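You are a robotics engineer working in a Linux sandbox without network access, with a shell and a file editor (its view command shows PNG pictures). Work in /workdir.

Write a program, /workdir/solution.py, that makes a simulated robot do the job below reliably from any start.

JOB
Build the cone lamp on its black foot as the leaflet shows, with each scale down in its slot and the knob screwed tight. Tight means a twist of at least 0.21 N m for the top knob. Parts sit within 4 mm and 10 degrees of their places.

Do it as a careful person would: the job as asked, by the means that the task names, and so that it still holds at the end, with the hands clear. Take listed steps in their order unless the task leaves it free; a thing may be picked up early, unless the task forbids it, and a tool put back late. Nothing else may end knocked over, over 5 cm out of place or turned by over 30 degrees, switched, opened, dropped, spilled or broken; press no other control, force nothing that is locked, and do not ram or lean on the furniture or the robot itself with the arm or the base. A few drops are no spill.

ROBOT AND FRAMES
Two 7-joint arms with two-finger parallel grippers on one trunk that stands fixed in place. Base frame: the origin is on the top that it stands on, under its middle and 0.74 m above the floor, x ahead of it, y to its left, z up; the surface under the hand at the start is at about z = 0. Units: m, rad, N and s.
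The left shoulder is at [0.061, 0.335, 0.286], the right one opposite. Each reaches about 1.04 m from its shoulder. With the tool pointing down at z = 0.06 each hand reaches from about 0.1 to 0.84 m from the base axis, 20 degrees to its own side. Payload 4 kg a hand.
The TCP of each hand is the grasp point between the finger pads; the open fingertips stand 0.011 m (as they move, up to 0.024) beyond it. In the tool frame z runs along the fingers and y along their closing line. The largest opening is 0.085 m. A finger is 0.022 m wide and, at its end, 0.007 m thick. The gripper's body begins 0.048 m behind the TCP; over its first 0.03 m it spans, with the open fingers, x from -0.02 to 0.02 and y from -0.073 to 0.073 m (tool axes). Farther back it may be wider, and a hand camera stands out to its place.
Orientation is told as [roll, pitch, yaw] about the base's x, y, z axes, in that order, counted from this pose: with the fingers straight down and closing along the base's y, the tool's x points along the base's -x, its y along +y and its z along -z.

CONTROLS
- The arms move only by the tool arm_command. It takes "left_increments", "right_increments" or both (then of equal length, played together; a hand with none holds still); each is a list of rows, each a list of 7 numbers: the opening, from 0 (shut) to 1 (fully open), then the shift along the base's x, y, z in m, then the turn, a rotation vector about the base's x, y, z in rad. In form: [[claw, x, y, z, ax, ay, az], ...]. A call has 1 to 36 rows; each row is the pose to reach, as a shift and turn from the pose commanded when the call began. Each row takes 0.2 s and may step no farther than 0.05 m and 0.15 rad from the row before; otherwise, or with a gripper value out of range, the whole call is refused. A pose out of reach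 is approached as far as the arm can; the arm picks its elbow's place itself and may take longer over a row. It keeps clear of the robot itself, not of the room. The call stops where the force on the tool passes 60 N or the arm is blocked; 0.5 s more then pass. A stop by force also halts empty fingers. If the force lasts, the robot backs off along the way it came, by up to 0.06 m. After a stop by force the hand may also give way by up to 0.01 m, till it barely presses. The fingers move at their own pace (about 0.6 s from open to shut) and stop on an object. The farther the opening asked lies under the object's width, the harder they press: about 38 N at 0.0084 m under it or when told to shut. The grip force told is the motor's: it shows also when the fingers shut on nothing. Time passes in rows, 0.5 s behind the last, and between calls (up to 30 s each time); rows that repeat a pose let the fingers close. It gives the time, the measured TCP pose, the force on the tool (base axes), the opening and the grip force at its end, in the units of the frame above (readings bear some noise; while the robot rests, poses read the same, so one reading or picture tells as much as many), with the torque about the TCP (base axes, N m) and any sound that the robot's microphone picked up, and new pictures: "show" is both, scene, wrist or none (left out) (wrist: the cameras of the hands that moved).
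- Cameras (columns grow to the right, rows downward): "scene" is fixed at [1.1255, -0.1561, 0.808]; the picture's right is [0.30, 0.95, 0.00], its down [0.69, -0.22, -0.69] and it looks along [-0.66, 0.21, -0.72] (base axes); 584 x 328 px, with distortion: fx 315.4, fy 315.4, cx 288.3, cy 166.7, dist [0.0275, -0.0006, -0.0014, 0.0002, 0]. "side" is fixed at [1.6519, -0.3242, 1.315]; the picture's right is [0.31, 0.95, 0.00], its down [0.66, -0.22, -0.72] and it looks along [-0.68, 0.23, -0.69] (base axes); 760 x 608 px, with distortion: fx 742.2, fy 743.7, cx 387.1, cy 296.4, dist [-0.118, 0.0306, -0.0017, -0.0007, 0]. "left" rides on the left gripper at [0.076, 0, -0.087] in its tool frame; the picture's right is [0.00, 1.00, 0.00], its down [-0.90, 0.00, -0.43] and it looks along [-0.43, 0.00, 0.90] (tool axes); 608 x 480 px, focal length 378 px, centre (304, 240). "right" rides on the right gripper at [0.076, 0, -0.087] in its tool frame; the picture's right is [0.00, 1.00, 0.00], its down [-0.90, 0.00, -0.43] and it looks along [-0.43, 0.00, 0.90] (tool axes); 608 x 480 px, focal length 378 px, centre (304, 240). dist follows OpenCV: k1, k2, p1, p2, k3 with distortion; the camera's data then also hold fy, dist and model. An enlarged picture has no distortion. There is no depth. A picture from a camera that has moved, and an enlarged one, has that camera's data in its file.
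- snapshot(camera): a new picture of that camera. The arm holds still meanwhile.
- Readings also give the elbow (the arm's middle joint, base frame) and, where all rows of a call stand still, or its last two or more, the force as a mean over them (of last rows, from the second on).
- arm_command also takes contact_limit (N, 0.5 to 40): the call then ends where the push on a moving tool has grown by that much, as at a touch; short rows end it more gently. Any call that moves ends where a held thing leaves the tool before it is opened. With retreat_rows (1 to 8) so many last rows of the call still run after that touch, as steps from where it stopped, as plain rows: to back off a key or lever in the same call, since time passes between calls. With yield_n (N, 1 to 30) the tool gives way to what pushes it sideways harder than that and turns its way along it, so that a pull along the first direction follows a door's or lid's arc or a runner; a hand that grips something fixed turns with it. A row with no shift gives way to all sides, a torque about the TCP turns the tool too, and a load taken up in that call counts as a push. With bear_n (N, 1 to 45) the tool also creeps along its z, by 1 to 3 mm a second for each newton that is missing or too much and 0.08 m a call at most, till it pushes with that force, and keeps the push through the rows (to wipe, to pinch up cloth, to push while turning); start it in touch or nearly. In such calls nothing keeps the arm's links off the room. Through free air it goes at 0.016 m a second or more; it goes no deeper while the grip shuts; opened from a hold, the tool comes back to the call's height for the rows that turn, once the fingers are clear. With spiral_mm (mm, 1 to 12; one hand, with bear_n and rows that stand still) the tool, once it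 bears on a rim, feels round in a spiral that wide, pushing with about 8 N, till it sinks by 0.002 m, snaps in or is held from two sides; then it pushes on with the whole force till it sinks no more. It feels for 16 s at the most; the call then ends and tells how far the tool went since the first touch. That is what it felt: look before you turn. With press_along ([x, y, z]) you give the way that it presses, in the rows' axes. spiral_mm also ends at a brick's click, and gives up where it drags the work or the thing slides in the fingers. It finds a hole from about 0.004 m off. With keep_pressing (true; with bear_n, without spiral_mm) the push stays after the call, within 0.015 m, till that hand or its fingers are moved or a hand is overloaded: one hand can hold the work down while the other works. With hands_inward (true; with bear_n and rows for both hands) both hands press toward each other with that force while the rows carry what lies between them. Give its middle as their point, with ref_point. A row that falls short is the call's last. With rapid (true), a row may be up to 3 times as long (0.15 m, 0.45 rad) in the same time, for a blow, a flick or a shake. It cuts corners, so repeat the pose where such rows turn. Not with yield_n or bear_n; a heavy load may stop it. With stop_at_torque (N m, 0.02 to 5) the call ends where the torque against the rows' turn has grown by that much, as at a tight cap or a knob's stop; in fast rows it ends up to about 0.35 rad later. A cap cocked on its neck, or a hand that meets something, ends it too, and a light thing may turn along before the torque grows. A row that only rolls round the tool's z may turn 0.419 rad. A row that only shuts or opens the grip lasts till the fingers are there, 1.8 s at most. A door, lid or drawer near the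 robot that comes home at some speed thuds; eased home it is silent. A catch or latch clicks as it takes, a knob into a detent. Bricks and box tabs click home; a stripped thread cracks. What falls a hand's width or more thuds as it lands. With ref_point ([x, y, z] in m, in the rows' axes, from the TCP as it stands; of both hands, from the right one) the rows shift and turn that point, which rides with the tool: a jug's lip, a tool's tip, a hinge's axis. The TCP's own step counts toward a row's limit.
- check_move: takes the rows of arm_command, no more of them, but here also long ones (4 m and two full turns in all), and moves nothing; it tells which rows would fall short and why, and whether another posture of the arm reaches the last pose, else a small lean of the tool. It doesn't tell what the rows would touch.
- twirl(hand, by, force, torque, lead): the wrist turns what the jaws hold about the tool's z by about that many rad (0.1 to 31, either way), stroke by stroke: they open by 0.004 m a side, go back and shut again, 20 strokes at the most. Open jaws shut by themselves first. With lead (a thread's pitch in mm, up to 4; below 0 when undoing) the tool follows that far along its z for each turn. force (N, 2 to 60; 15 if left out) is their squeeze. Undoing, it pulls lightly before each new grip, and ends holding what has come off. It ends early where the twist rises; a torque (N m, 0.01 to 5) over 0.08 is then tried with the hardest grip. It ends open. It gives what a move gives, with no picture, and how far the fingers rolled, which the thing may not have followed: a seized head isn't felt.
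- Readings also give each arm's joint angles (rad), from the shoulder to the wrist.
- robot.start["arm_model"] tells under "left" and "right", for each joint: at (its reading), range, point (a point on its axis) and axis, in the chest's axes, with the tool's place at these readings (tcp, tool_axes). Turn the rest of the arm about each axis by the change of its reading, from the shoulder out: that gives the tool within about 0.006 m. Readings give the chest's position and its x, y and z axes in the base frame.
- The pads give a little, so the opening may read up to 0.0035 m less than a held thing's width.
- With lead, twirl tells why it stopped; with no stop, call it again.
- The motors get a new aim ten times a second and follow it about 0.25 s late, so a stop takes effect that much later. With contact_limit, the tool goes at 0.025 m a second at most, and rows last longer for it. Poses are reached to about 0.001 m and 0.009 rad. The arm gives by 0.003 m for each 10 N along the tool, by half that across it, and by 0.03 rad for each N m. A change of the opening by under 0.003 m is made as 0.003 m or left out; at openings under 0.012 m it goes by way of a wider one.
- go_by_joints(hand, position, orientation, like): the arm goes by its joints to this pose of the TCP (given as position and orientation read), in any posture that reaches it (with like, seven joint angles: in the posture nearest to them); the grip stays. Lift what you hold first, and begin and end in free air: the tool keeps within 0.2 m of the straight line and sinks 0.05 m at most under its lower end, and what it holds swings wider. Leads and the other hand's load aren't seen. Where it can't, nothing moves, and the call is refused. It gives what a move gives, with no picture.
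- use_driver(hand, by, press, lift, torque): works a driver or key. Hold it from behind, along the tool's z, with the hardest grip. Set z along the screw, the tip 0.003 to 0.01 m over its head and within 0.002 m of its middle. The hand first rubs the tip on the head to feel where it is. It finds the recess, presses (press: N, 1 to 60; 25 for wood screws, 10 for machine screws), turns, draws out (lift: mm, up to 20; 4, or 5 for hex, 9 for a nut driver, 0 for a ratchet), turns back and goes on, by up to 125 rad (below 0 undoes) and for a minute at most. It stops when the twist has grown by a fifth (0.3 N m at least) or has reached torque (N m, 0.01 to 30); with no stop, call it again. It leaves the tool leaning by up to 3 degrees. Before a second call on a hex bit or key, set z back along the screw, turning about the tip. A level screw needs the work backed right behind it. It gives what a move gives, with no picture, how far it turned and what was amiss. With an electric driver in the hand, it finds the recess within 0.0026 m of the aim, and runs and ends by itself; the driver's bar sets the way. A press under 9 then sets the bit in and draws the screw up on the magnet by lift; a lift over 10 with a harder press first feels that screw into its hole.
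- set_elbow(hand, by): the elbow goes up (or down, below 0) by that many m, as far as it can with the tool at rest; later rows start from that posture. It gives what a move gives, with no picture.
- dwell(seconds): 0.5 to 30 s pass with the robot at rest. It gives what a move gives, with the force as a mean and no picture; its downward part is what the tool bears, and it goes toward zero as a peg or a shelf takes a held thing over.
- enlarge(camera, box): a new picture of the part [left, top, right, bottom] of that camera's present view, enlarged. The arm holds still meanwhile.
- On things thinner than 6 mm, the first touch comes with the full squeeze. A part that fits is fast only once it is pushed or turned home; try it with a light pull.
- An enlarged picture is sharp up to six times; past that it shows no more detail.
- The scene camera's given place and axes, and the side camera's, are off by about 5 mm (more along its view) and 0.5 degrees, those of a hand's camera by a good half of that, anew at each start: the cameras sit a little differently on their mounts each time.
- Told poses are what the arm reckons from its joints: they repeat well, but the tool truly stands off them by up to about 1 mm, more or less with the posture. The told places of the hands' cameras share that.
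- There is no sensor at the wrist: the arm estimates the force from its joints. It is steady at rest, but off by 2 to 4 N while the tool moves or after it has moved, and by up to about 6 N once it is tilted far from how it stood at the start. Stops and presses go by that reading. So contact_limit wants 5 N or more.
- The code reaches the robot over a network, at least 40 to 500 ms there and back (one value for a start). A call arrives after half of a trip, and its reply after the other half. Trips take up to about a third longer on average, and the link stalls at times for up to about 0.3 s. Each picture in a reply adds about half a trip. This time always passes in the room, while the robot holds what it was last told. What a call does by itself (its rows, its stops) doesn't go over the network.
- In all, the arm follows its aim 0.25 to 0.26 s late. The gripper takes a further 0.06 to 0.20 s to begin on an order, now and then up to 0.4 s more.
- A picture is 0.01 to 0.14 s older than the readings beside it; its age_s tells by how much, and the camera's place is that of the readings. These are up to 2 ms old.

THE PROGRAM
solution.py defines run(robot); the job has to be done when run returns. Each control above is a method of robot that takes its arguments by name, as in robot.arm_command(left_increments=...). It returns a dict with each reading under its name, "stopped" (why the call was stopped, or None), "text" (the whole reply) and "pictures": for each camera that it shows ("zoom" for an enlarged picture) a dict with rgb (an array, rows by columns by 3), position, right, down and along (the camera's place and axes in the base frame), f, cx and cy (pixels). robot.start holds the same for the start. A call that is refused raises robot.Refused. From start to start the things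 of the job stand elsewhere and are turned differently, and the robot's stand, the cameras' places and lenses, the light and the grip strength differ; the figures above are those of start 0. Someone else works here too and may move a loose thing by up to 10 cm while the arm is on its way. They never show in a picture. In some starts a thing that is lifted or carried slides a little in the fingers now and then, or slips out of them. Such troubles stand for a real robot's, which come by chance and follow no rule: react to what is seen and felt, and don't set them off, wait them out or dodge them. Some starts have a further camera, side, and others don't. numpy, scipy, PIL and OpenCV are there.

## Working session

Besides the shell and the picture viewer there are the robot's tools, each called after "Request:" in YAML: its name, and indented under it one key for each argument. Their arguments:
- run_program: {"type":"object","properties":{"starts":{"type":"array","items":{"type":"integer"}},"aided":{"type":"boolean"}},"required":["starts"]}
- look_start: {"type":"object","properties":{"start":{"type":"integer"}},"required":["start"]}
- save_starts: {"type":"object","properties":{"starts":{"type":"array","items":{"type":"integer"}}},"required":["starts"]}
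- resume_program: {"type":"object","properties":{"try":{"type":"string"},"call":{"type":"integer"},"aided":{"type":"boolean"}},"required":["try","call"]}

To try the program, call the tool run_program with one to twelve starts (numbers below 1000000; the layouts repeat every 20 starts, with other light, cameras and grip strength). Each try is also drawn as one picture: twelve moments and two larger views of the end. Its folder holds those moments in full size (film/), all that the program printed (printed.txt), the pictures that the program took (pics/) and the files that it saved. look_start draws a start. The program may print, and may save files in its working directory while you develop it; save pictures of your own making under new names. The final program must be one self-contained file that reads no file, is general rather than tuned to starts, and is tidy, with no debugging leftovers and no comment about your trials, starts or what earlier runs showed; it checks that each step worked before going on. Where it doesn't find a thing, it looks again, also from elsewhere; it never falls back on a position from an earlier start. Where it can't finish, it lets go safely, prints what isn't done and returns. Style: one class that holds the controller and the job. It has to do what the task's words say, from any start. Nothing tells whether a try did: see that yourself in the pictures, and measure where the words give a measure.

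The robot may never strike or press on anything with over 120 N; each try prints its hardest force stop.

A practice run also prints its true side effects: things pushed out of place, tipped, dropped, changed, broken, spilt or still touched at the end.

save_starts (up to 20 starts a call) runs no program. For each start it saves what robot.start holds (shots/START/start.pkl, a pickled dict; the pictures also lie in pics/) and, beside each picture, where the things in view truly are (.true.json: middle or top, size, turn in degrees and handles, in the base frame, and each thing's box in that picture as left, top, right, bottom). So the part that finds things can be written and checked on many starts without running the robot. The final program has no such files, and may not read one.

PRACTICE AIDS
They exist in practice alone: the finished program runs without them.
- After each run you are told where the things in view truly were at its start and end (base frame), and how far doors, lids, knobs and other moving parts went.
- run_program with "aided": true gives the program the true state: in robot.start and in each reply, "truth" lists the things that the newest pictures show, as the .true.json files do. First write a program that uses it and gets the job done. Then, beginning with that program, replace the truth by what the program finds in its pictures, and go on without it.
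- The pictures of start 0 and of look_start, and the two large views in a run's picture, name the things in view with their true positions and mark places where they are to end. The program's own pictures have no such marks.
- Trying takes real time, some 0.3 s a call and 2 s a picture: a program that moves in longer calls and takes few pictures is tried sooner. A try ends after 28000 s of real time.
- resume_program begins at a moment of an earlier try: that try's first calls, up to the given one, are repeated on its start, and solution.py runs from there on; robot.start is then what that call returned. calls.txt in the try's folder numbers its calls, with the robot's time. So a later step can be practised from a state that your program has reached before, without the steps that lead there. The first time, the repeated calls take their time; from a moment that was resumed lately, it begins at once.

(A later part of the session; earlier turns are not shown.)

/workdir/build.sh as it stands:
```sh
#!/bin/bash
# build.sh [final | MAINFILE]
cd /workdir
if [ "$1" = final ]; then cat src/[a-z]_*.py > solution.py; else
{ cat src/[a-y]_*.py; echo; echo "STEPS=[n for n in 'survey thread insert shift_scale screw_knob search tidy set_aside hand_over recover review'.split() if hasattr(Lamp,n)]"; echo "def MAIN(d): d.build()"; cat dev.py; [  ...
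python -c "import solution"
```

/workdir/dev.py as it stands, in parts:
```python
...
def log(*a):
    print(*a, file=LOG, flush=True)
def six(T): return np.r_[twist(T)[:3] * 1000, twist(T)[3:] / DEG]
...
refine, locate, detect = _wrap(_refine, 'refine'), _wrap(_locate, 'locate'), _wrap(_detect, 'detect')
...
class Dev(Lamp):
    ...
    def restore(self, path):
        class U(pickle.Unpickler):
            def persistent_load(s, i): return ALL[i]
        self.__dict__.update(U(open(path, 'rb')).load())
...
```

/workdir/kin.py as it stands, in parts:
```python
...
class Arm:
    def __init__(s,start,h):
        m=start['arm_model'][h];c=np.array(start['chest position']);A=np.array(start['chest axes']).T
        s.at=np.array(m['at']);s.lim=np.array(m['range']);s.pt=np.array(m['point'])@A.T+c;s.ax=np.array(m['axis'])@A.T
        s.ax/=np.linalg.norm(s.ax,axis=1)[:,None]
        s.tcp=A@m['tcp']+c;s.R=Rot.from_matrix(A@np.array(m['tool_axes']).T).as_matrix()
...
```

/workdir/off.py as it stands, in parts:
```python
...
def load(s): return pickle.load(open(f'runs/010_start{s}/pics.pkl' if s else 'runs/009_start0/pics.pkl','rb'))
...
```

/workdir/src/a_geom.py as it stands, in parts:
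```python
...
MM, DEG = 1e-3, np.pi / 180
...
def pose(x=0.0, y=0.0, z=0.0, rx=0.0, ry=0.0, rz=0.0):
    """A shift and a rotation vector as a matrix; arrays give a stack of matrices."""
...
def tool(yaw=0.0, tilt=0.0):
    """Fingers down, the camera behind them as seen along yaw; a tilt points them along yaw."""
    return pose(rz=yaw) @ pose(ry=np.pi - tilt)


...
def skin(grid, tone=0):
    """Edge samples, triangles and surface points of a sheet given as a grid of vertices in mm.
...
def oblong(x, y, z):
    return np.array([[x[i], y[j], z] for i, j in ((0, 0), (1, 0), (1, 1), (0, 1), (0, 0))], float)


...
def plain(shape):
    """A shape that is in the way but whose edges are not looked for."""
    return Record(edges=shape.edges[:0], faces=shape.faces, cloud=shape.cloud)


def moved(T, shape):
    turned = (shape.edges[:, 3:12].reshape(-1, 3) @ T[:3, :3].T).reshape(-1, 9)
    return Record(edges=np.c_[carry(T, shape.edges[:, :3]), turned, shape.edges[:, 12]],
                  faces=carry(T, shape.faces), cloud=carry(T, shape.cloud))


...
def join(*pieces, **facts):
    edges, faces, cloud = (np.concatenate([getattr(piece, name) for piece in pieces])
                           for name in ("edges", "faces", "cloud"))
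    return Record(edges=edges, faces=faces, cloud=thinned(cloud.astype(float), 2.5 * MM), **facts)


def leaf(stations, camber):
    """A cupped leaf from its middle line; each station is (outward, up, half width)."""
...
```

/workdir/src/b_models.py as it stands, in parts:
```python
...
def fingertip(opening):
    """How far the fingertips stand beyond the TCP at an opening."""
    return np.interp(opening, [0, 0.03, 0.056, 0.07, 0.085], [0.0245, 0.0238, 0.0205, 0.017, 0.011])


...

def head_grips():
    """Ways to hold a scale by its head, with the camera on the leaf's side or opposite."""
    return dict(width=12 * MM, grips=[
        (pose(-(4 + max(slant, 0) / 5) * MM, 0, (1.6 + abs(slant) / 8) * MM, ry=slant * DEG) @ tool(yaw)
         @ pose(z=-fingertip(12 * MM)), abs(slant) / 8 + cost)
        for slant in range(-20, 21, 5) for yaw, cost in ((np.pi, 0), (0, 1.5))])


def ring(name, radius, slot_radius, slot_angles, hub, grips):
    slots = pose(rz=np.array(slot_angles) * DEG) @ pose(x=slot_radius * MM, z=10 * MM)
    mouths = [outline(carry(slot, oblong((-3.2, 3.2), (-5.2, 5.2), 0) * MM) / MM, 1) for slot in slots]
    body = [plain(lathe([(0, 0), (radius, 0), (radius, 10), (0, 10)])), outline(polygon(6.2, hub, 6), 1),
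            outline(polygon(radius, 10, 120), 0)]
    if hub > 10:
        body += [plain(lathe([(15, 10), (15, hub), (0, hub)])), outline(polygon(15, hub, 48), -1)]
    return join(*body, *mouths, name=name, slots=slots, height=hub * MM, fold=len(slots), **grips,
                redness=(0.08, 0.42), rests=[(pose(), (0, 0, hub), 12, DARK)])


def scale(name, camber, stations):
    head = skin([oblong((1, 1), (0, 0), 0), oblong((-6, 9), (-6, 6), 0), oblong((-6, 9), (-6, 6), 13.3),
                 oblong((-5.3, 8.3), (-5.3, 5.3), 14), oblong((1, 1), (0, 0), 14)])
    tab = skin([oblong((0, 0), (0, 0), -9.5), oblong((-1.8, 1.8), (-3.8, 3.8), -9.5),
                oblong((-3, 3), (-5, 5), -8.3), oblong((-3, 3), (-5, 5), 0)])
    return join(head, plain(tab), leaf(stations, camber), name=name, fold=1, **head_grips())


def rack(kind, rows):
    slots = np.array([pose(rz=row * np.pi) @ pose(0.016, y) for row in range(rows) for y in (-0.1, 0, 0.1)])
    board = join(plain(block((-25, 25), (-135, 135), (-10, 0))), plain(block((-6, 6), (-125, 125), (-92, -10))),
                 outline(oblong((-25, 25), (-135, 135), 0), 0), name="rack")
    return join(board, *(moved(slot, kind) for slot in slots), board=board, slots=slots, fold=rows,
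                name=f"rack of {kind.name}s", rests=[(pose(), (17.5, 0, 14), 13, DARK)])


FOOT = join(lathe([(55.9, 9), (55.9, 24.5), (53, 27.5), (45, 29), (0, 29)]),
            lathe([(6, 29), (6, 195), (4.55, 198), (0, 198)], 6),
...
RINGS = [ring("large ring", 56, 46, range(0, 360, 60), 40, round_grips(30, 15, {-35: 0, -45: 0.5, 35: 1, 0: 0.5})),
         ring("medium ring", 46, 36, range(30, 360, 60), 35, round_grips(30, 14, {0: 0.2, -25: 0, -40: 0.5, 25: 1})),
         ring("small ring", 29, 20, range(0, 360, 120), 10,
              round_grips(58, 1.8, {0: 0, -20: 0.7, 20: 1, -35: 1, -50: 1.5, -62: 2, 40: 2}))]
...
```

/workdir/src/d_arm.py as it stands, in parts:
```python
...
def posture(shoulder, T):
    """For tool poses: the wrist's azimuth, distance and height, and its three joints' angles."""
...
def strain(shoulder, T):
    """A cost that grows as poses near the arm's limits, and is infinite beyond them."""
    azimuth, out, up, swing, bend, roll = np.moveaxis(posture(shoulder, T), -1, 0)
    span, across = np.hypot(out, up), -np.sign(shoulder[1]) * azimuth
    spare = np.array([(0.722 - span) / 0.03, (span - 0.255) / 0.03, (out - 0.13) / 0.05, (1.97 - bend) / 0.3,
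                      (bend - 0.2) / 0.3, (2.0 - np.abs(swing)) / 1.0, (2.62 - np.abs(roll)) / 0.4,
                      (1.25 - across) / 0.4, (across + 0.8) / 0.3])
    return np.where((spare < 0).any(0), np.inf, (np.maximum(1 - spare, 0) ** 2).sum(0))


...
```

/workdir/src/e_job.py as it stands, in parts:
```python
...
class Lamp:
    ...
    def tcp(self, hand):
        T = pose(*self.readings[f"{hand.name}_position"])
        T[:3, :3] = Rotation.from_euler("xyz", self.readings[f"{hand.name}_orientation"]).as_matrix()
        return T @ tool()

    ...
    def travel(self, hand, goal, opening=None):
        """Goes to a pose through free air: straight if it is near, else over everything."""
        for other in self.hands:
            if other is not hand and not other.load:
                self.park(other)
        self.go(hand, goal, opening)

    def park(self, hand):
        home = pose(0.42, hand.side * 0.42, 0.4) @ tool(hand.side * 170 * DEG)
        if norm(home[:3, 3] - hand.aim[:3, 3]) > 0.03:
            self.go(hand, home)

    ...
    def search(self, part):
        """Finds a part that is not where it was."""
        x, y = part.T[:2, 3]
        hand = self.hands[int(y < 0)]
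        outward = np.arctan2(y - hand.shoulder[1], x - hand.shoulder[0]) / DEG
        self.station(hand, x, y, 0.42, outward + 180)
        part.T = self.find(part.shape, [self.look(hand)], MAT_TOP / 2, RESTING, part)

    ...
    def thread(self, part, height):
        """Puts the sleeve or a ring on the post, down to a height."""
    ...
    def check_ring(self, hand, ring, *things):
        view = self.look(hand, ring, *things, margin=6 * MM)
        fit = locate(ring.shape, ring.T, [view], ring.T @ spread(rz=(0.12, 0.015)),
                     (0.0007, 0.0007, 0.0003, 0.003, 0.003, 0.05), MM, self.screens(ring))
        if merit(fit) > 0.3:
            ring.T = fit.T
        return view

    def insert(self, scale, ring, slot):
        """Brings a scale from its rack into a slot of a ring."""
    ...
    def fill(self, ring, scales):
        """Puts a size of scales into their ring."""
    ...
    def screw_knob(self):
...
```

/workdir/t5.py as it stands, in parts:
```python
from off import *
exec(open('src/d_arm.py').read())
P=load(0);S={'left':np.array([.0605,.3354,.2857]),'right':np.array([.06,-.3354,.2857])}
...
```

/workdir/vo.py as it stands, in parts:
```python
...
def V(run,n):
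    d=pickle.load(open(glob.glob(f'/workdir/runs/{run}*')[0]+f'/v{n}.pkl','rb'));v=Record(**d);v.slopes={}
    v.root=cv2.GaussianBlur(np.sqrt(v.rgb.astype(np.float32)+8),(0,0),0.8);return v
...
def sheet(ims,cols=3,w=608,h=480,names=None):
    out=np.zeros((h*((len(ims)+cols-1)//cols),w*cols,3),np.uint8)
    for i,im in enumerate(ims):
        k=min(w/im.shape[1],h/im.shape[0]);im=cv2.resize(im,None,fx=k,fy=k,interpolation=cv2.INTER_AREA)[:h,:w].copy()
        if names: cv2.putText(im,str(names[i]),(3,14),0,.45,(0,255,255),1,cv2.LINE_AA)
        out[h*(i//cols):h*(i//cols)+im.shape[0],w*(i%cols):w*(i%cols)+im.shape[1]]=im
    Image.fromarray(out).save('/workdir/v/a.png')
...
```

```bash
cd /workdir && cat > lg.py <<'EOF'
"""compact log: lg.py RUN [from_call [to_call]]"""
import sys,re,glob
d=glob.glob(f'/workdir/runs/{sys.argv[1]}*')[0];lo=int(sys.argv[2]) if len(sys.argv)>2 else 0;hi=int(sys.argv[3]) if len(sys.argv)>3 else 10**9
n=0;out=[]
for l in open(d+'/log.txt'):
    m=re.search(r'#(\d+)',l)
    if m:n=int(m.group(1))
    if not lo<=n<=hi or 'rack of' in l or l.startswith('  File') or '~~' in l or re.search(r'touch \[\]',l):continue
    l=re.sub(r' M \[.*','',l.rstrip());l=re.sub(r'\[ +','[',l);l=re.sub(r'(?<=\S) +',' ',l).replace('. ',' ').replace('.]',']').replace(' ]',']')
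    if 'feel' in l:
        o=[float(x) for x in re.search(r'off \[(.*?)\]',l).group(1).split()]
        if 'True' in l and abs(o[2])<.9 and max(map(abs,o))<1.1: continue
    if 'locate held' in l and out and 'refine held' in out[-1] and float(l.split('share ')[1].split()[0])<float(out[-1].split('share ')[1].split()[0])+.05: continue
    out.append(l[:230])
print('\n'.join(out))
EOF
python lg.py 015 78 440
```

```text
thread large ring #78 t=157 cpu=13
   plan large ring at [620.5 -76.4 10.5] yaw 21.1 lean 0.2: right cost 0.3 tool lean 35 lift [0 0 45] posture [0.5 1.5 -2.2] -> [0.7 1.1 -2.2]
    locate large ring v18 [0.5 -0.8 0.2 0.4 -0.2 -0.1] share 0.97 n 279
    grip True w 28.8 f 31.8 F [-1.5 -0.1 1.7]
    refine held v19 [-0.8 0.3 -0.4 0.2 -0 0] share 0.85 n 273
    feel #91 True off [1.2 -0.5 0.6] F [2 -0.7 1.8]
    feel #92 True off [1.4 -0.5 0.7] F [1.6 -0.1 1.3]
    feel #93 False off [1.5 -0.5 3.9] F [2 -0.1 1.2]
    feel #94 True off [1.4 -0.5 0] F [2 -0.1 1.3]
insert large scale #97 t=192 cpu=14
   plan large scale at [707 -240.4 101] yaw -44.9 lean 0.0: right cost 0.1 tool lean 0 lift [0 0 45] posture [0 1.3 0.9] -> [0 1 0.4]
    locate large scale v20 [0.4 0.3 0.9 -0.1 0.2 -0.2] share 0.71 n 118
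    grip True w 12.0 f 30.4 F [1.1 -0.6 0.1]
    locate large ring v21 [-0.1 0.3 0.7 0 -0 -0.1] share 0.71 n 123
    refine held v21 [0.3 -0.4 0.5 -0.1 -1.3 0] share 0.28 n 118
    locate held v21 [1.3 -0.6 -1.3 -0.3 -6.1 0.2] share 0.79 n 115
    feel #114 True off [0.3 0.6 2.7] F [-1.5 -0.9 6.6]
    locate large ring v22 [0.1 0.1 0.3 0.1 0.1 0] share 0.75 n 317
    refine large scale v22 [0.3 0.1 -0.1 0.2 0.1 0.3] share 0.78 n 119
insert large scale #120 t=233 cpu=15
   plan large scale at [636.4 -311.2 101] yaw -44.9 lean 0.0: right cost 0.1 tool lean 0 lift [0 0 45] posture [0 1.1 0.8] -> [0 1 -0.6]
    locate large scale v23 [0.5 0.2 0.7 0.1 0.2 -0.1] share 0.71 n 118
    grip True w 12.0 f 34.1 F [-0.3 -0.2 2.5]
    locate large ring v24 [-0.1 -0.1 0 -0 -0 -0] share 0.65 n 102
    refine held v24 [0.4 -0.2 0.7 0.2 -0.7 -0.1] share 0.25 n 118
    locate held v24 [1.6 -0.1 -1.7 0.3 -7.5 -0.4] share 0.78 n 115
    feel #136 True off [0.8 -0.1 3] F [-1 -0.9 6.8]
    locate large ring v25 [0.2 -0.1 -0.2 0 -0 0.7] share 0.76 n 293
    refine large scale v25 [0.2 -0.1 -0.2 -0 0.1 -0.7] share 0.81 n 119
insert large scale #142 t=272 cpu=15
   plan large scale at [613.8 -288.6 101] yaw 135.1 lean 0.0: right cost 0.2 tool lean 0 lift [0 0 45] posture [0 1 -2.3] -> [0 1 1.4]
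    locate large scale v26 [-0 0.1 0.6 -0 -0.1 -0.2] share 0.76 n 118
    grip True w 12.0 f 33.3 F [1.6 -0.9 0.8]
    locate large ring v27 [0.3 -0 0.2 0 0.1 -0.2] share 0.63 n 102
    refine held v27 [-0.1 -0.1 -0.8 -0.5 0.4 0.1] share 0.32 n 114
    locate held v27 [1.1 -0.2 -3 -0.3 -5.6 0.3] share 0.80 n 115
    feel #159 True off [0.4 0 2.8] F [-0.8 -0.9 9.3]
    locate large ring v28 [-0 -0 0 0 0.2 0] share 0.69 n 263
    refine large scale v28 [0.2 0.2 -0.1 -0.2 0 0.3] share 0.79 n 119
insert large scale #165 t=313 cpu=16
   plan large scale at [684.4 -217.8 101] yaw 135.1 lean 0.0: right cost 0.6 tool lean 0 lift [0 0 45] posture [0 1.2 -2.2] -> [0 0.9 2.5]
    locate large scale v29 [-0.3 0.2 0.6 -0.1 -0.1 -0.1] share 0.76 n 118
    grip True w 12.0 f 30.6 F [2.4 -0.8 2.2]
    locate large ring v30 [-0 -0.2 -0 0 0 -0] share 0.66 n 103
    refine held v30 [0.1 0.2 -0.3 0.2 -0.9 0] share 0.30 n 114
    locate held v30 [1.3 0.2 -2.6 0.1 -5.6 -0.1] share 0.78 n 115
    feel #183 False off [0.2 -0.3 3] F [-1 0.2 2.5]
    locate large ring v31 [-0.1 0.1 -0.2 0 -0 0.5] share 0.71 n 259
    refine large scale v31 [0.2 -0.2 -0.1 0.1 0.1 -0.5] share 0.83 n 119
insert large scale #189 t=361 cpu=17
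   plan large scale at [755 -147 101] yaw 135.1 lean 0.0: right cost 2.8 tool lean 15 lift [0 0 45] posture [-0.2 1.3 -1.9] -> [-0.2 0.6 -2.4]
    locate large scale v32 [-0.5 0.5 0.5 -0.2 -0.4 -0.2] share 0.77 n 118
    grip True w 12.0 f 36.6 F [2.2 0.5 1.1]
    locate large ring v33 [-0.4 -0.4 -0.1 -0 -0.1 -0.2] share 0.85 n 111
    refine held v33 [0.8 -0.1 -0.6 -0.4 -2.2 0.3] share 0.77 n 114
    feel #207 True off [0.1 0.6 1.7] F [0.8 -0.4 4.4]
    locate large ring v34 [-0.4 0.2 0 0 -0 -0.4] share 0.85 n 232
    refine large scale v34 [0.2 0.2 -0.2 -0.1 0 0.6] share 0.78 n 118
shift_scale large scale #213 t=405 cpu=17
   plan large scale at [777.6 -169.6 101] yaw -44.9 lean 0.0: right cost 2.8 tool lean 15 lift [0 0 45] posture [-0.2 1.3 1.2] -> [-0.3 1 1.2]
    locate large scale v35 [0.5 0.1 0.7 -0 0.2 -0.3] share 0.72 n 120
    grip True w 12.5 f 33.3 F [0.1 0.9 2.7]
    refine held v36 [0.8 0.2 -0.5 -0.9 -0.2 -0.4] share 0.70 n 114
    feel #229 True off [0 -0.4 3.5] F [-1.1 -2 6.6]
insert large scale #233 t=442 cpu=18
   plan large scale at [707 -240.4 101] yaw -44.9 lean 0.0: right cost 0.2 tool lean 0 lift [0 0 45] posture [0 1.3 0.9] -> [0 1 -1.6]
    locate large scale v37 [0.5 0.6 0.7 -0 0.1 -0] share 0.66 n 118
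    grip True w 12.0 f 33.0 F [-0.7 0.7 1.5]
    locate large ring v38 [0.6 0.1 0.1 -0.1 -0 -0.4] share 0.53 n 76
    refine held v38 [0.4 -0.6 0 -0.2 -0.8 0.3] share 0.36 n 113
    locate held v38 [1.7 0.1 -2.3 0.5 -6.2 -0.4] share 0.78 n 115
    feel #249 False off [0.3 0 4] F [0.7 -0.4 3]
    locate large ring v39 [0 -0.3 0.1 -0 -0.1 -0.6] share 0.64 n 202
    refine large scale v39 [0.2 0.4 0.1 0 0.2 0.6] share 0.79 n 119
thread medium ring #255 t=480 cpu=19
   plan medium ring at [481 -193.6 11.6] yaw 55.1 lean 0.5: right cost 0.2 tool lean 24 lift [0 0 45] posture [0.7 0.7 -2.3] -> [0.5 0.5 -0.9]
    locate medium ring v40 [-0.5 -0.2 -1.2 0.5 -0.5 -0.3] share 0.97 n 309
    grip True w 28.8 f 31.9 F [-0.6 -2.3 2.3]
    refine held v41 [0.1 -0.2 -0.4 -0 -0 -0] share 0.80 n 286
    feel #270 True off [0.6 -0.3 3.6] F [-2.6 -1.9 6.9]
insert medium scale #274 t=514 cpu=20
   plan medium scale at [318.1 289.8 101] yaw -44.9 lean 0.0: left cost 0.1 tool lean 0 lift [0 0 45] posture [0 0.6 0.6] -> [0 1.2 -0.5]
    locate medium scale v42 [0.8 0.2 0.8 -0.1 -1 0.1] share 0.76 n 110
    grip True w 12.0 f 32.8 F [0.1 0.4 0.9]
    locate medium ring v43 [1.2 -0.1 0.7 0 -0 0.3] share 0.66 n 135
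    refine held v43 [0.1 -0.3 0.1 -0.3 -1 0.3] share 0.34 n 105
    locate held v43 [1.7 -0.5 -2.7 -0.4 -6.1 0.5] share 0.79 n 106
    feel #291 True off [0.2 -0.4 4.2] F [-0.6 0.6 6.3]
    locate medium ring v44 [-0.2 -0.3 0.5 0.1 0.1 -0.6] share 0.72 n 343
    refine medium scale v44 [0.6 0.3 0.5 -0.3 -1.1 0.8] share 0.81 n 110
insert medium scale #297 t=553 cpu=21
   plan medium scale at [295.4 312.4 101] yaw 135.1 lean 0.0: left cost 0.6 tool lean 0 lift [0 0 45] posture [-0 0.6 -2.5] -> [-0 1.1 1.5]
    locate medium scale v45 [0.1 -0.2 0.8 -0 -1.3 0.2] share 0.76 n 110
    grip True w 12.0 f 31.2 F [1.4 -3.1 -1.9]
    locate medium ring v46 [-0.6 0.2 -0.1 -0 0 -0] share 0.75 n 139
    refine held v46 [0.2 -0.2 0.3 -0.1 -1.3 0.3] share 0.34 n 106
    locate held v46 [1.7 0.4 -2.4 0.3 -6 -0.2] share 0.80 n 106
    feel #315 True off [0.2 -0.6 3.2] F [-1.3 2.1 6.3]
    locate medium ring v47 [0.5 0.3 0.2 -0 0.1 0.2] share 0.70 n 307
    refine medium scale v47 [0.4 0 0.4 0 -0.7 -0.3] share 0.80 n 111
insert medium scale #321 t=599 cpu=21
   plan medium scale at [247.5 219 101] yaw -44.9 lean 0.0: left cost 0.8 tool lean 5 lift [0 0 45] posture [0 0.7 0.2] -> [-0.1 1.2 -1.4]
    locate medium scale v48 [1 0.2 0.9 0 -0.9 -0] share 0.76 n 110
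    grip True w 12.0 f 37.4 F [-0.7 0.4 0.1]
    locate medium ring v49 [0.5 0.4 0 -0 -0 0.2] share 0.60 n 116
    refine held v49 [-0.1 -0.4 0.3 0.3 -1.4 -0.4] share 0.30 n 106
    locate held v49 [1.6 -0.7 -2.5 0.2 -6.4 -0.1] share 0.78 n 107
    feel #338 True off [0.1 -0.2 2.6] F [-0.9 -0.3 5.1]
    locate medium ring v50 [-0.2 -0.3 0.1 -0 0 0.2] share 0.55 n 297
    refine medium scale v50 [0.4 -0.2 0.5 -0 -1.2 -0.2] share 0.85 n 110
insert medium scale #344 t=637 cpu=22
   plan medium scale at [177 148.1 101] yaw -44.9 lean 0.0: left cost 0.9 tool lean 5 lift [0 0 45] posture [-0 0.7 -0.2] -> [0 1.3 0.5]
    locate medium scale v51 [0.9 0.5 0.7 -0.1 -0.8 0] share 0.73 n 110
    grip True w 12.0 f 34.7 F [0.5 -0.3 -0.5]
    locate medium ring v52 [-0.4 -0.5 -0.2 0 -0 -0] share 0.67 n 88
    refine held v52 [-0.1 -0.1 0.1 -0.2 -1.9 0.2] share 0.35 n 105
    locate held v52 [1.5 -0.3 -2.7 -0.2 -6.2 0.4] share 0.80 n 106
    feel #360 True off [0.3 -0.5 2.7] F [0.8 0.9 3.2]
    locate medium ring v53 [-0.1 0.2 0 0.1 -0.1 -0.9] share 0.70 n 238
    refine medium scale v53 [0.6 0.3 0.5 0 -1 1.3] share 0.84 n 110
insert medium scale #366 t=674 cpu=23
   plan medium scale at [224.9 241.6 101] yaw 135.1 lean 0.0: right cost 3.4 tool lean 5 lift [0 0 45] posture [0.1 1.1 -1.2] -> [0.1 1 -1.2]
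    locate medium scale v54 [0.3 0.6 0.9 0 -1.3 -0.2] share 0.79 n 111
    grip True w 12.0 f 34.4 F [0.1 0.1 2.4]
    locate medium ring v55 [-0.7 0.4 -0.3 0.1 0 -0.1] share 0.65 n 103
    refine held v55 [0.4 -0.2 0.2 0.2 -0.8 -0.2] share 0.27 n 106
    locate held v55 [1.5 -0.1 -1.9 0.6 -6.4 -0.3] share 0.78 n 109
    feel #384 True off [0.5 0.5 3.4] F [-1.2 -1.6 8.6]
    locate medium ring v56 [-0.1 0 -0.3 0.1 0 -0] share 0.66 n 228
    refine medium scale v56 [0.7 -0.1 0.6 -0.3 -0.6 -0.4] share 0.79 n 112
insert medium scale #390 t=717 cpu=24
   plan medium scale at [154.3 170.7 101] yaw 135.1 lean 0.0: left cost 4.1 tool lean 5 lift [0 0 45] posture [-0 0.6 -0.2] -> [-0 1.2 -0.5]
    locate medium scale v57 [0.5 -0.2 -0.3 0.1 -0.6 -0.3] share 0.57 n 107
    grip True w 12.0 f 32.5 F [2.6 0 -0.2]
    locate medium ring v58 [1.6 -0.4 0.3 -0.1 -0.1 -0.6] share 0.62 n 202
    refine held v58 [-0.4 -0.4 -0.4 -0 -0.4 -0.1] share 0.33 n 28
    locate held v58 [-7.6 -0.1 5 -0.1 3.8 0.4] share 0.57 n 33
    feel #405 True off [-2 0.4 1.7] F [-4.6 2.2 3.5]
    feel #406 True off [-2.2 0.3 1.7] F [-5.1 1.8 3.7]
    feel #407 False off [-2.6 0.3 5.5] F [-3.1 2 1.7]
    feel #408 True off [-1.5 0.1 -1.4] F [-3 0.7 -1.9]
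    feel #410 True off [-0.9 0 1] F [-2.8 0.5 1.8]
    feel #411 True off [-1.5 0.3 1.4] F [-4.8 2 3.1]
    feel #412 False off [-2.4 0.7 5.4] F [-2.4 0.8 1.1]
    feel #413 True off [-1.4 0.3 -1.1] F [-2.8 -0.3 -2.7]
    feel #415 True off [-1.8 -0.1 1] F [-6.2 1.7 2.2]
    feel #416 True off [-1.9 0.4 1.4] F [-6.1 0.7 1.6]
    feel #417 False off [-2.1 0.4 5.2] F [-3.7 0.3 0.5]
    feel #418 True off [-1 0.1 -1] F [-4.6 -0.5 -2.1]
    feel #420 True off [-1 0.6 1.6] F [-6.3 2.1 3.5]
    feel #421 True off [-1.7 -0.2 1.9] F [-7 0.4 3.3]
    feel #422 False off [-1.9 0.3 5.2] F [-4.3 0 1.1]
    feel #423 True off [-0.8 -0.4 -1.2] F [-4.4 -0.1 -1.6]
    feel #425 True off [-1.3 -1 2] F [-6.6 0.3 2.9]
    feel #426 True off [-1.4 0.1 1.4] F [-6.5 1.7 3.1]
    feel #427 True off [-1.6 -0.2 5.3] F [-9 2.6 10.3]
    feel #428 True off [-1.5 0.4 -1.2] F [-5.4 0.2 -1.7]
    feel #431 True off [-1.5 -0.1 1.1] F [-3.8 -0.3 2.8]
    feel #432 False off [-1.6 -0.1 5.4] F [-2.5 0.2 2.4]
    feel #433 True off [-0.4 -0.5 -1.8] F [-2.9 0.3 -1.8]
    feel #435 True off [-2 -0.6 0.9] F [-6.7 -0.4 2.6]
    feel #436 True off [-1.1 -0.1 0.9] F [-5.2 1.2 2.4]
    feel #437 False off [-1.5 0.1 5.3] F [-2.7 0.4 1.3]
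    feel #438 True off [-0.6 -0.1 -1.6] F [-2.6 -1.5 -2]
```

View /workdir/runs/015_start0/film.png

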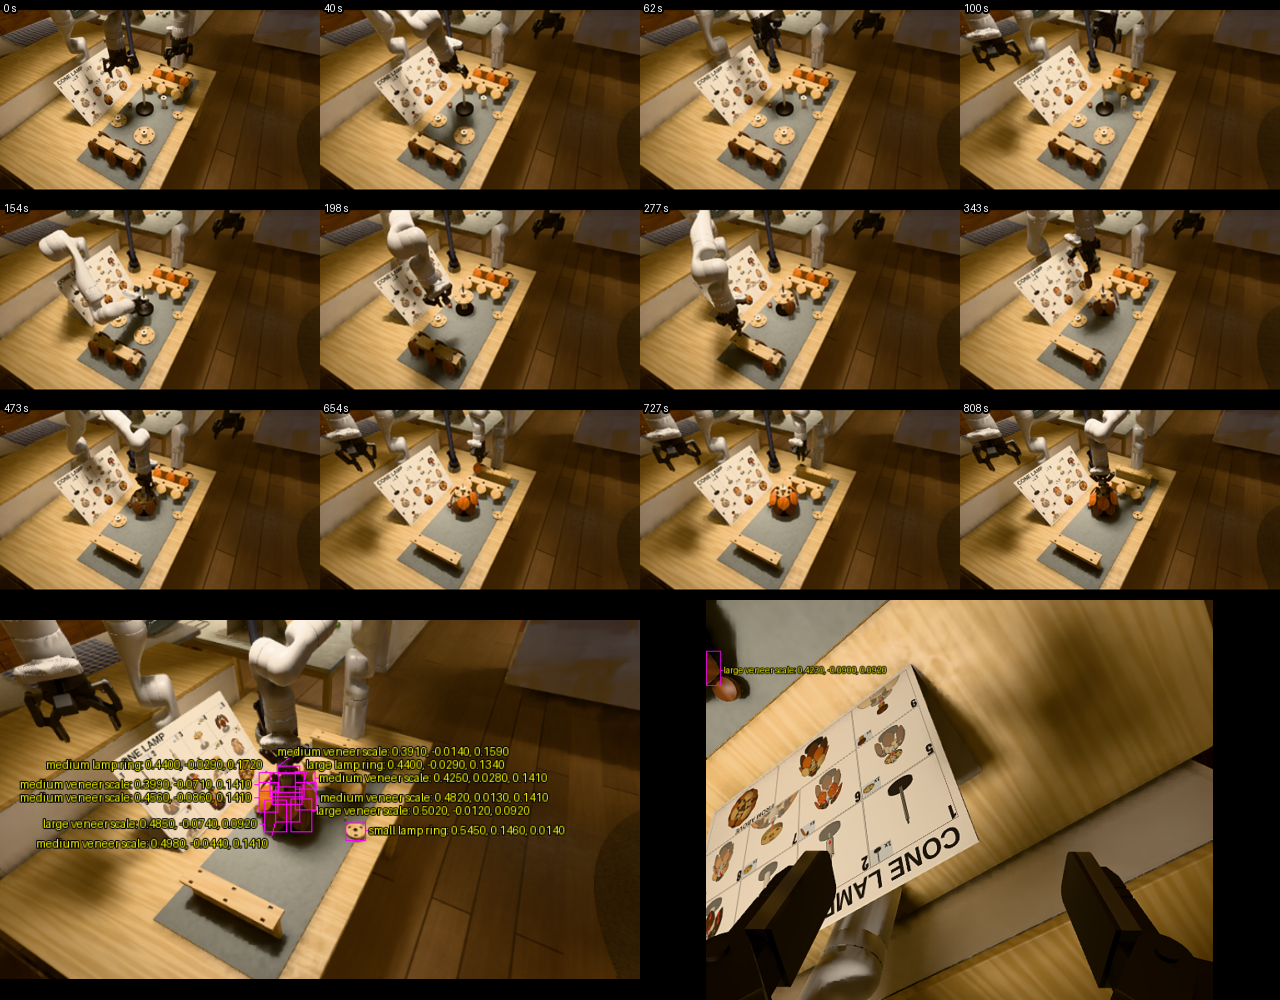

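```bash
cd /workdir && python - <<'EOF'
from vo import *
ims=[]
for n in (20,21,33,57,58):
    v=V('015',n);ims.append((255*(v.rgb/255.)**(1/1.6)).astype(np.uint8))
ims.append(np.array(Image.open('runs/015_start0/v58.jpg')))
sheet(ims,3,names=[20,21,33,57,58,58])
EOF
```

```text
(no output)
```

View /workdir/v/a.png

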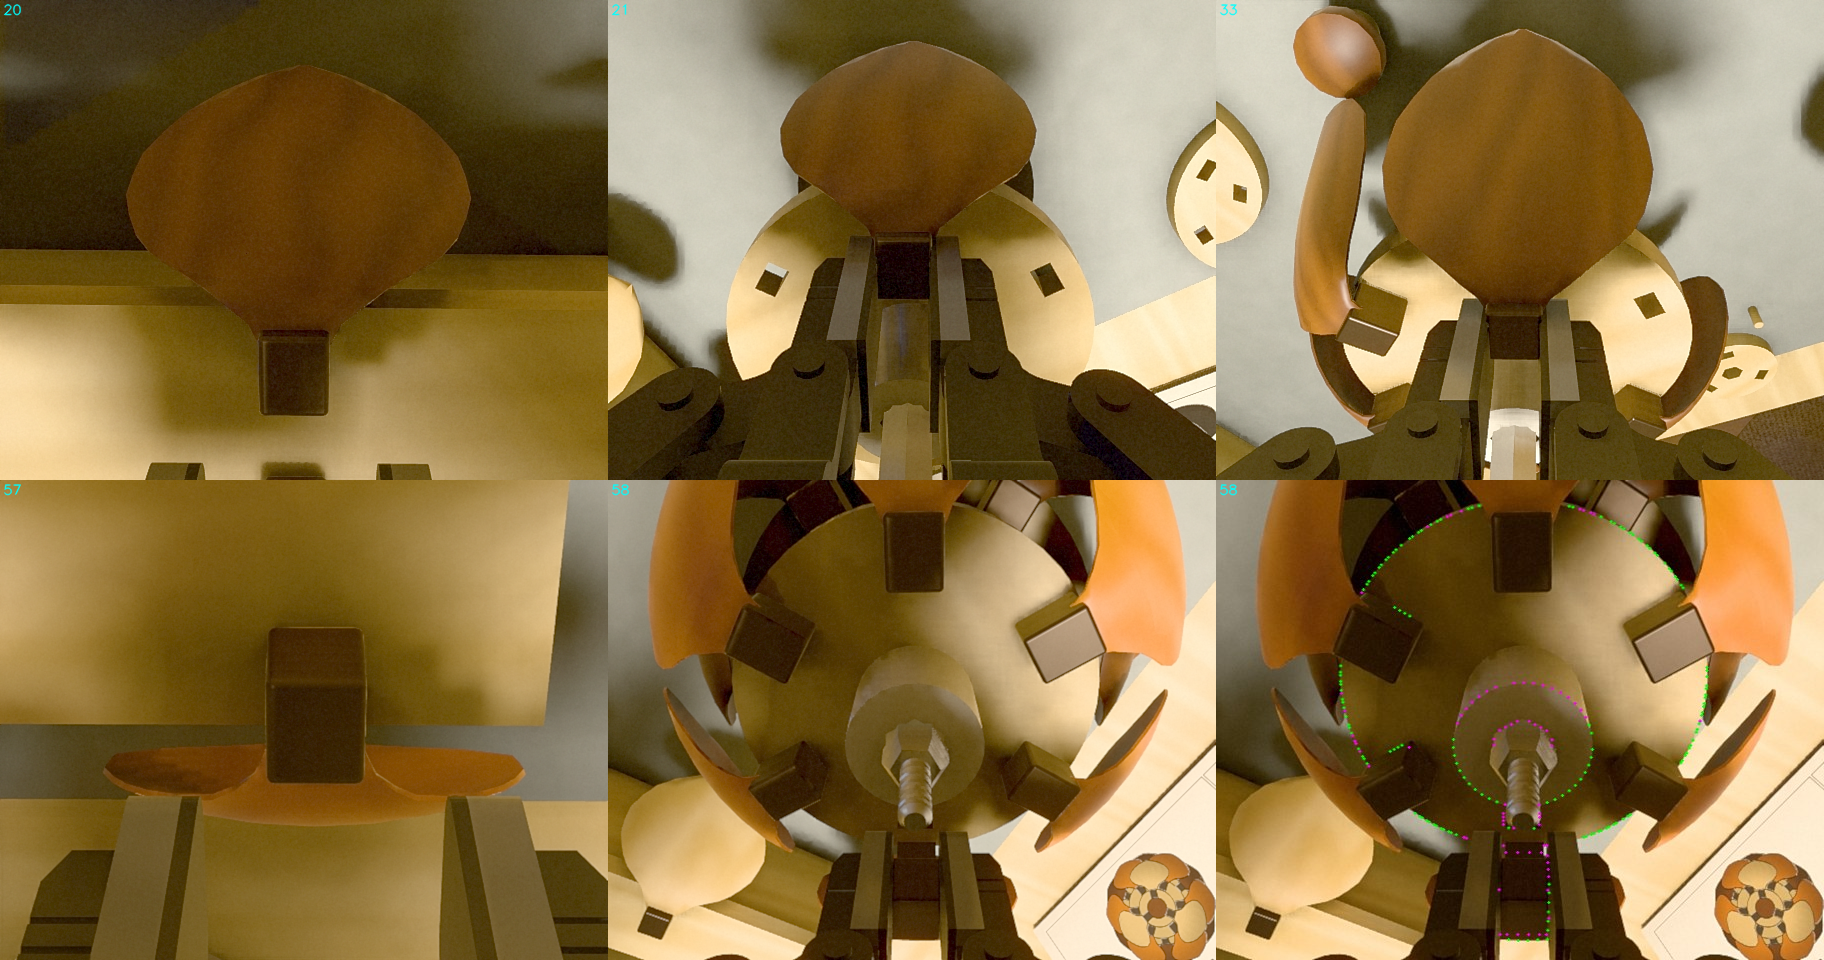

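```bash
cd /workdir && python - <<'EOF'
import pickle,numpy as np
s=pickle.load(open('shots/0/start.pkl','rb'))
print(np.round(s['arm_model']['left']['range'],2).tolist())
p='src/b_models.py';s=open(p).read()
a=s.index("def head_grips");b=s.index("def ring(")
s=s[:a]+'''def head_grips():
    """Ways to hold a scale by its head, with the camera on the leaf's side."""
    return dict(width=12 * MM, grips=[
        (pose(-(4 + max(slant, 0) / 5) * MM, 0, (1.6 + abs(slant) / 8) * MM, ry=slant * DEG) @ tool(np.pi)
         @ pose(z=-fingertip(12 * MM)), abs(slant) / 8) for slant in range(-20, 21, 5)])


'''+s[b:]
open(p,'w').write(s)
p='src/d_arm.py';s=open(p).read()
s=s.replace("(2.62 - np.abs(roll)) / 0.4,","(3.1 - np.abs(roll)) / 0.8,")
s=s.replace("(np.maximum(1 - spare, 0) ** 2).sum(0))","(np.maximum(1 - spare, 0) ** 2).sum(0) + 10 * np.maximum(np.abs(roll) - 2.62, 0))")
open(p,'w').write(s)
EOF
cat > x1.py <<'EOF'
def MAIN(d):
    d.restore('/workdir/runs/015_start0/state390.pkl')
    h=d.hands[0]
    for xy,rolls in(((.19,.207),(-2.5,-2.7,-2.9,-3.1,-2.0)),((.154,.171),(2.5,2.7,2.9,3.1,2.0))):
      for r in rolls:
        az=np.arctan2(xy[1]-.3354,xy[0]-.0605)
        T=pose(*xy,.2)@tool(az+np.pi-r)
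        try: d.travel(h,T)
        except RuntimeError as e: log(e)
        log(r,np.round(posture(h.shoulder,T)[5],2),np.round(d.readings['left_joint angles'],2).tolist(),np.array(d.readings['left_elbow'])*100,six(inv(T)@d.tcp(h)))
    d.insert(d.scales[1][3] if d.scales[1][3].seat is not d.rings[1] else [s for s in d.scales[1] if s.seat is not d.rings[1]][0],d.rings[1],
             max(RINGS[1].slots,key=lambda q:min(norm((d.rings[1].T@q-s.T)[:3,3]) for s in d.scales[1])))
    d.thread(d.rings[2],.189);d.fill(d.rings[2],d.scales[2]);d.screw_knob()
    for hand in d.hands: d.park(hand)
EOF
./build.sh x1.py
```

```text
[[-3.05, 3.05], [-2.2, 2.2], [-3.05, 3.05], [0.03, 2.53], [-3.05, 3.05], [-2.04, 2.04], [-3.05, 3.05]]
```

Request:
resume_program:
  try: "015_start0"
  call: 390

```text
start 0: the program ran to its end; ended at 837 s after 63 calls; force stops 0; side effects: lamp medium is still touched; picture: runs/016_start0/film.png
truly, at the start (base frame, m): light sleeve middle [0.453, 0.088, 0.052], turned -139.0 degrees; large lamp ring middle [0.622, -0.077, 0.029], turned 141.0 degrees; large veneer scale middle [0.743, -0.135, 0.069], turned 135.0 degrees; large veneer scale middle [0.673, -0.206, 0.069], turned 135.0 degrees; large veneer scale middle [0.602, -0.277, 0.069], turned 135.0 degrees; large veneer scale middle [0.791, -0.183, 0.069], turned -45.0 degrees; large veneer scale middle [0.72, -0.253, 0.069], turned -45.0 degrees; large veneer scale middle [0.65, -0.324, 0.069], turned -45.0 degrees; medium lamp ring middle [0.482, -0.194, 0.027], turned -125.0 degrees; medium veneer scale middle [0.28, 0.328, 0.078], turned 135.0 degrees; medium veneer scale middle [0.209, 0.258, 0.078], turned 135.0 degrees; medium veneer scale middle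 [0.138, 0.187, 0.078], turned 135.0 degrees; medium veneer scale middle [0.335, 0.273, 0.078], turned -45.0 degrees; medium veneer scale middle [0.265, 0.202, 0.078], turned -45.0 degrees; medium veneer scale middle [0.194, 0.131, 0.078], turned -45.0 degrees; small lamp ring middle [0.545, 0.146, 0.014], turned -18.0 degrees
truly, at the end (base frame, m): light sleeve middle [0.438, -0.028, 0.072], turned -139.0 degrees; large lamp ring middle [0.438, -0.028, 0.134], turned 134.0 degrees; large veneer scale middle [0.376, -0.044, 0.092], turned -165.0 degrees; large veneer scale middle [0.421, -0.089, 0.092], turned -106.0 degrees; large veneer scale middle [0.483, -0.073, 0.092], turned -45.0 degrees; large veneer scale middle [0.393, 0.018, 0.092], turned 134.0 degrees; large veneer scale middle [0.5, -0.012, 0.092], turned 15.0 degrees; large veneer scale middle [0.456, 0.034, 0.092], turned 74.0 degrees; medium lamp ring middle [0.438, -0.028, 0.172], turned -167.0 degrees; medium veneer scale middle [0.395, -0.068, 0.141], turned -137.0 degrees; medium veneer scale middle [0.425, 0.03, 0.141], turned 103.0 degrees; medium veneer scale middle [0.384, -0.008, 0.153], turned 158.0 degrees; medium veneer scale middle [0.495, -0.045, 0.141], turned -16.0 degrees; medium veneer scale middle [0.482, 0.012, 0.141], turned 43.0 degrees; medium veneer scale middle [0.453, -0.086, 0.141], turned -75.0 degrees; small lamp ring middle [0.545, 0.147, 0.014], turned -18.0 degrees
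EXC RuntimeError: the medium scale doesn't go in
```

```bash
cd /workdir; python lg.py 016; grep twirl runs/016*/log.txt | cut -c1-600
```

```text
-2.5 -2.5 [-0.32, -0.26, -0.82, 2.37, -0.23, 0.96, -2.06] [-4.9 30.2 69.1] [0.4 0.1 -0.2 0.1 -0.1 0.1]
-2.7 -2.7 [-0.39, -0.28, -0.86, 2.37, -0.26, 0.97, -2.22] [-5.5 29.1 68.9] [-0 0.1 -0.1 -0.1 -0.1 -0.1]
-2.9 -2.9 [-0.46, -0.3, -0.9, 2.37, -0.29, 0.98, -2.37] [-6 27.9 68.6] [-0.4 0 0.6 -0.1 -0.1 0.2]
-3.1 -3.1 [-0.55, -0.34, -0.94, 2.37, -0.32, 1.0, -2.5] [-6.8 26.2 68.1] [0.6 0.2 0 -0 0 -0]
-2.0 -2.0 [-0.12, -0.21, -0.7, 2.37, -0.16, 0.94, -1.7] [-3.1 32.6 69.7] [-0.2 0.3 -0.2 0.2 0.2 -0.2]
2.5 2.5 [1.07, -0.15, 0.04, 2.38, 0.0, 0.91, 2.52] [3.4 38.9 70.2] [-0.4 0.4 0.4 0.1 0.1 0.1]
2.7 2.7 [1.1, -0.16, 0.07, 2.38, 0.01, 0.91, 2.72] [3.5 39 70.2] [-0.5 0.3 0.5 0.2 0 0.1]
2.9 2.9 [1.13, -0.16, 0.09, 2.39, 0.01, 0.91, 2.91] [3.7 39.1 70.2] [-0.1 0.1 0.6 0.3 0 0.1]
3.1 3.1 [1.2, -0.16, 0.15, 2.39, 0.03, 0.91, 3.08] [4.2 39.3 70.1] [0.6 -0.1 0.8 -0.1 0.1 -0]
2.0 2.0 [1.01, -0.15, -0.01, 2.38, -0.0, 0.91, 2.03] [3.1 38.7 70.2] [-0.3 0.1 0.2 0.1 0.1 -0.1]
insert medium scale #411 t=764 cpu=1
   plan medium scale at [154.3 170.7 101] yaw 135.1 lean 0.0: right cost 7.2 tool lean 15 lift [0 0 45] posture [0.3 0.8 -1.4] -> [0.2 1.3 -2.4]
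    locate medium scale v57 [0.1 0.5 0.6 0.1 -1.4 -0.1] share 0.72 n 112
    grip True w 12.0 f 32.7 F [0.1 -1.3 1.5]
    locate medium ring v58 [0.3 -0.3 0.2 -0 -0 -5.9] share 0.50 n 95
    refine held v58 [1.3 0 -0.8 -0.2 -2.4 -0] share 0.70 n 117
    locate held v58 [1.9 0.1 -1.6 -0 -2.7 -0.1] share 0.75 n 113
    feel #428 False off [0.1 0.3 3.8] F [-2 0 2.7]
    feel #431 False off [0.2 0.1 3.7] F [-0.5 -1.1 1.4]
    feel #434 False off [0.1 -0.1 3.9] F [0.1 -0.5 1.7]
    feel #437 False off [0.3 0.4 3.7] F [0.6 -0.6 2.4]
    feel #440 False off [0.3 0.3 3.8] F [0.1 0.3 2.2]
    feel #441 True off [-0.1 0.3 -0.9] F [-0.1 0.4 0.6]
    feel #443 False off [-0.3 0.2 3.8] F [0.3 0.1 2.8]
    feel #446 False off [0.1 0.1 3.7] F [-1 0.3 2.6]
    feel #449 False off [0.2 -0.2 3.6] F [0.6 0.6 1.9]
    feel #452 False off [-0.1 0.2 3.6] F [0.5 0.7 2.4]
Traceback (most recent call last):
RuntimeError: the medium scale doesn't go in

end #453 t=836 cpu=1
```

```bash
cd /workdir && python - <<'EOF'
p='src/d_arm.py';s=open(p).read()
s=s.replace("(3.1 - np.abs(roll)) / 0.8,","(3.13 - np.abs(roll)) / 0.7,").replace(" + 10 * np.maximum(np.abs(roll) - 2.62, 0))",")")
open(p,'w').write(s)
p='src/b_models.py';s=open(p).read()
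a=s.index("def scale(");b=s.index("def rack(")
s=s[:a]+'''def scale(name, camber, stations):
    tab = skin([oblong((0, 0), (0, 0), -9.5), oblong((-1.8, 1.8), (-3.8, 3.8), -9.5),
                oblong((-3, 3), (-5, 5), -8.3), oblong((-3, 3), (-5, 5), 0)])
    return join(HEAD, plain(tab), leaf(stations, camber), name=name, fold=1, **head_grips())


'''+s[b:]
s=s.replace("FOOT = join(","""HEAD = skin([oblong((1, 1), (0, 0), 0), oblong((-6, 9), (-6, 6), 0), oblong((-6, 9), (-6, 6), 13.3),
             oblong((-5.3, 8.3), (-5.3, 5.3), 14), oblong((1, 1), (0, 0), 14)])
FOOT = join(""",1)
open(p,'w').write(s)
p='src/e_job.py';s=open(p).read()
s=s.replace('''        fit = locate(ring.shape, ring.T, [view],''','''        filled = [slot for slot in ring.shape.slots if any(
            scale.seat is ring and norm((ring.T @ slot - scale.T)[:3, 3]) < 0.01 for scale in self.things)]
        tier = join(ring.shape, *(moved(slot, HEAD) for slot in filled), name=ring.shape.name)
        fit = locate(tier, ring.T, [view],''')
open(p,'w').write(s)
EOF
cat > x1.py <<'EOF'
def MAIN(d):
    d.restore('/workdir/runs/015_start0/state390.pkl')
    d.insert([s for s in d.scales[1] if s.seat is not d.rings[1]][0],d.rings[1],
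             max(RINGS[1].slots,key=lambda q:min(norm((d.rings[1].T@q-s.T)[:3,3]) for s in d.scales[1])))
    d.thread(d.rings[2],.189);d.fill(d.rings[2],d.scales[2]);d.screw_knob()
    for hand in d.hands: d.park(hand)
EOF
./build.sh x1.py
```

```text
(no output)
```

Request:
resume_program:
  try: "015_start0"
  call: 390

```text
start 0: the program ran to its end; ended at 922 s after 126 calls; force stops 0; side effects: lamp small is still touched; picture: runs/017_start0/film.png
truly, at the start (base frame, m): light sleeve middle [0.453, 0.088, 0.052], turned -139.0 degrees; large lamp ring middle [0.622, -0.077, 0.029], turned 141.0 degrees; large veneer scale middle [0.743, -0.135, 0.069], turned 135.0 degrees; large veneer scale middle [0.673, -0.206, 0.069], turned 135.0 degrees; large veneer scale middle [0.602, -0.277, 0.069], turned 135.0 degrees; large veneer scale middle [0.791, -0.183, 0.069], turned -45.0 degrees; large veneer scale middle [0.72, -0.253, 0.069], turned -45.0 degrees; large veneer scale middle [0.65, -0.324, 0.069], turned -45.0 degrees; medium lamp ring middle [0.482, -0.194, 0.027], turned -125.0 degrees; medium veneer scale middle [0.28, 0.328, 0.078], turned 135.0 degrees; medium veneer scale middle [0.209, 0.258, 0.078], turned 135.0 degrees; medium veneer scale middle [0.138, 0.187, 0.078], turned 135.0 degrees; medium veneer scale middle [0.335, 0.273, 0.078], turned -45.0 degrees; medium veneer scale middle [0.265, 0.202, 0.078], turned -45.0 degrees; medium veneer scale middle [0.194, 0.131, 0.078], turned -45.0 degrees; small lamp ring middle [0.545, 0.146, 0.014], turned -18.0 degrees
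truly, at the end (base frame, m): large lamp ring middle [0.438, -0.028, 0.134], turned 135.0 degrees; large veneer scale middle [0.376, -0.045, 0.092], turned -165.0 degrees; large veneer scale middle [0.421, -0.089, 0.092], turned -106.0 degrees; large veneer scale middle [0.483, -0.073, 0.092], turned -45.0 degrees; large veneer scale middle [0.393, 0.017, 0.092], turned 135.0 degrees; large veneer scale middle [0.5, -0.012, 0.092], turned 15.0 degrees; large veneer scale middle [0.455, 0.033, 0.092], turned 74.0 degrees; medium lamp ring middle [0.438, -0.028, 0.172], turned -165.0 degrees; medium veneer scale middle [0.396, -0.07, 0.141], turned -136.0 degrees; medium veneer scale middle [0.423, 0.029, 0.141], turned 105.0 degrees; medium veneer scale middle [0.381, -0.013, 0.141], turned 165.0 degrees; medium veneer scale middle [0.495, -0.044, 0.141], turned -15.0 degrees; medium veneer scale middle [0.48, 0.013, 0.141], turned 45.0 degrees; medium veneer scale middle [0.454, -0.085, 0.141], turned -74.0 degrees; small lamp ring middle [0.437, -0.029, 0.204], turned 73.0 degrees; small veneer scale middle [0.451, 0.013, 0.198], turned 73.0 degrees
EXC RuntimeError: the small scale doesn't go in
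```

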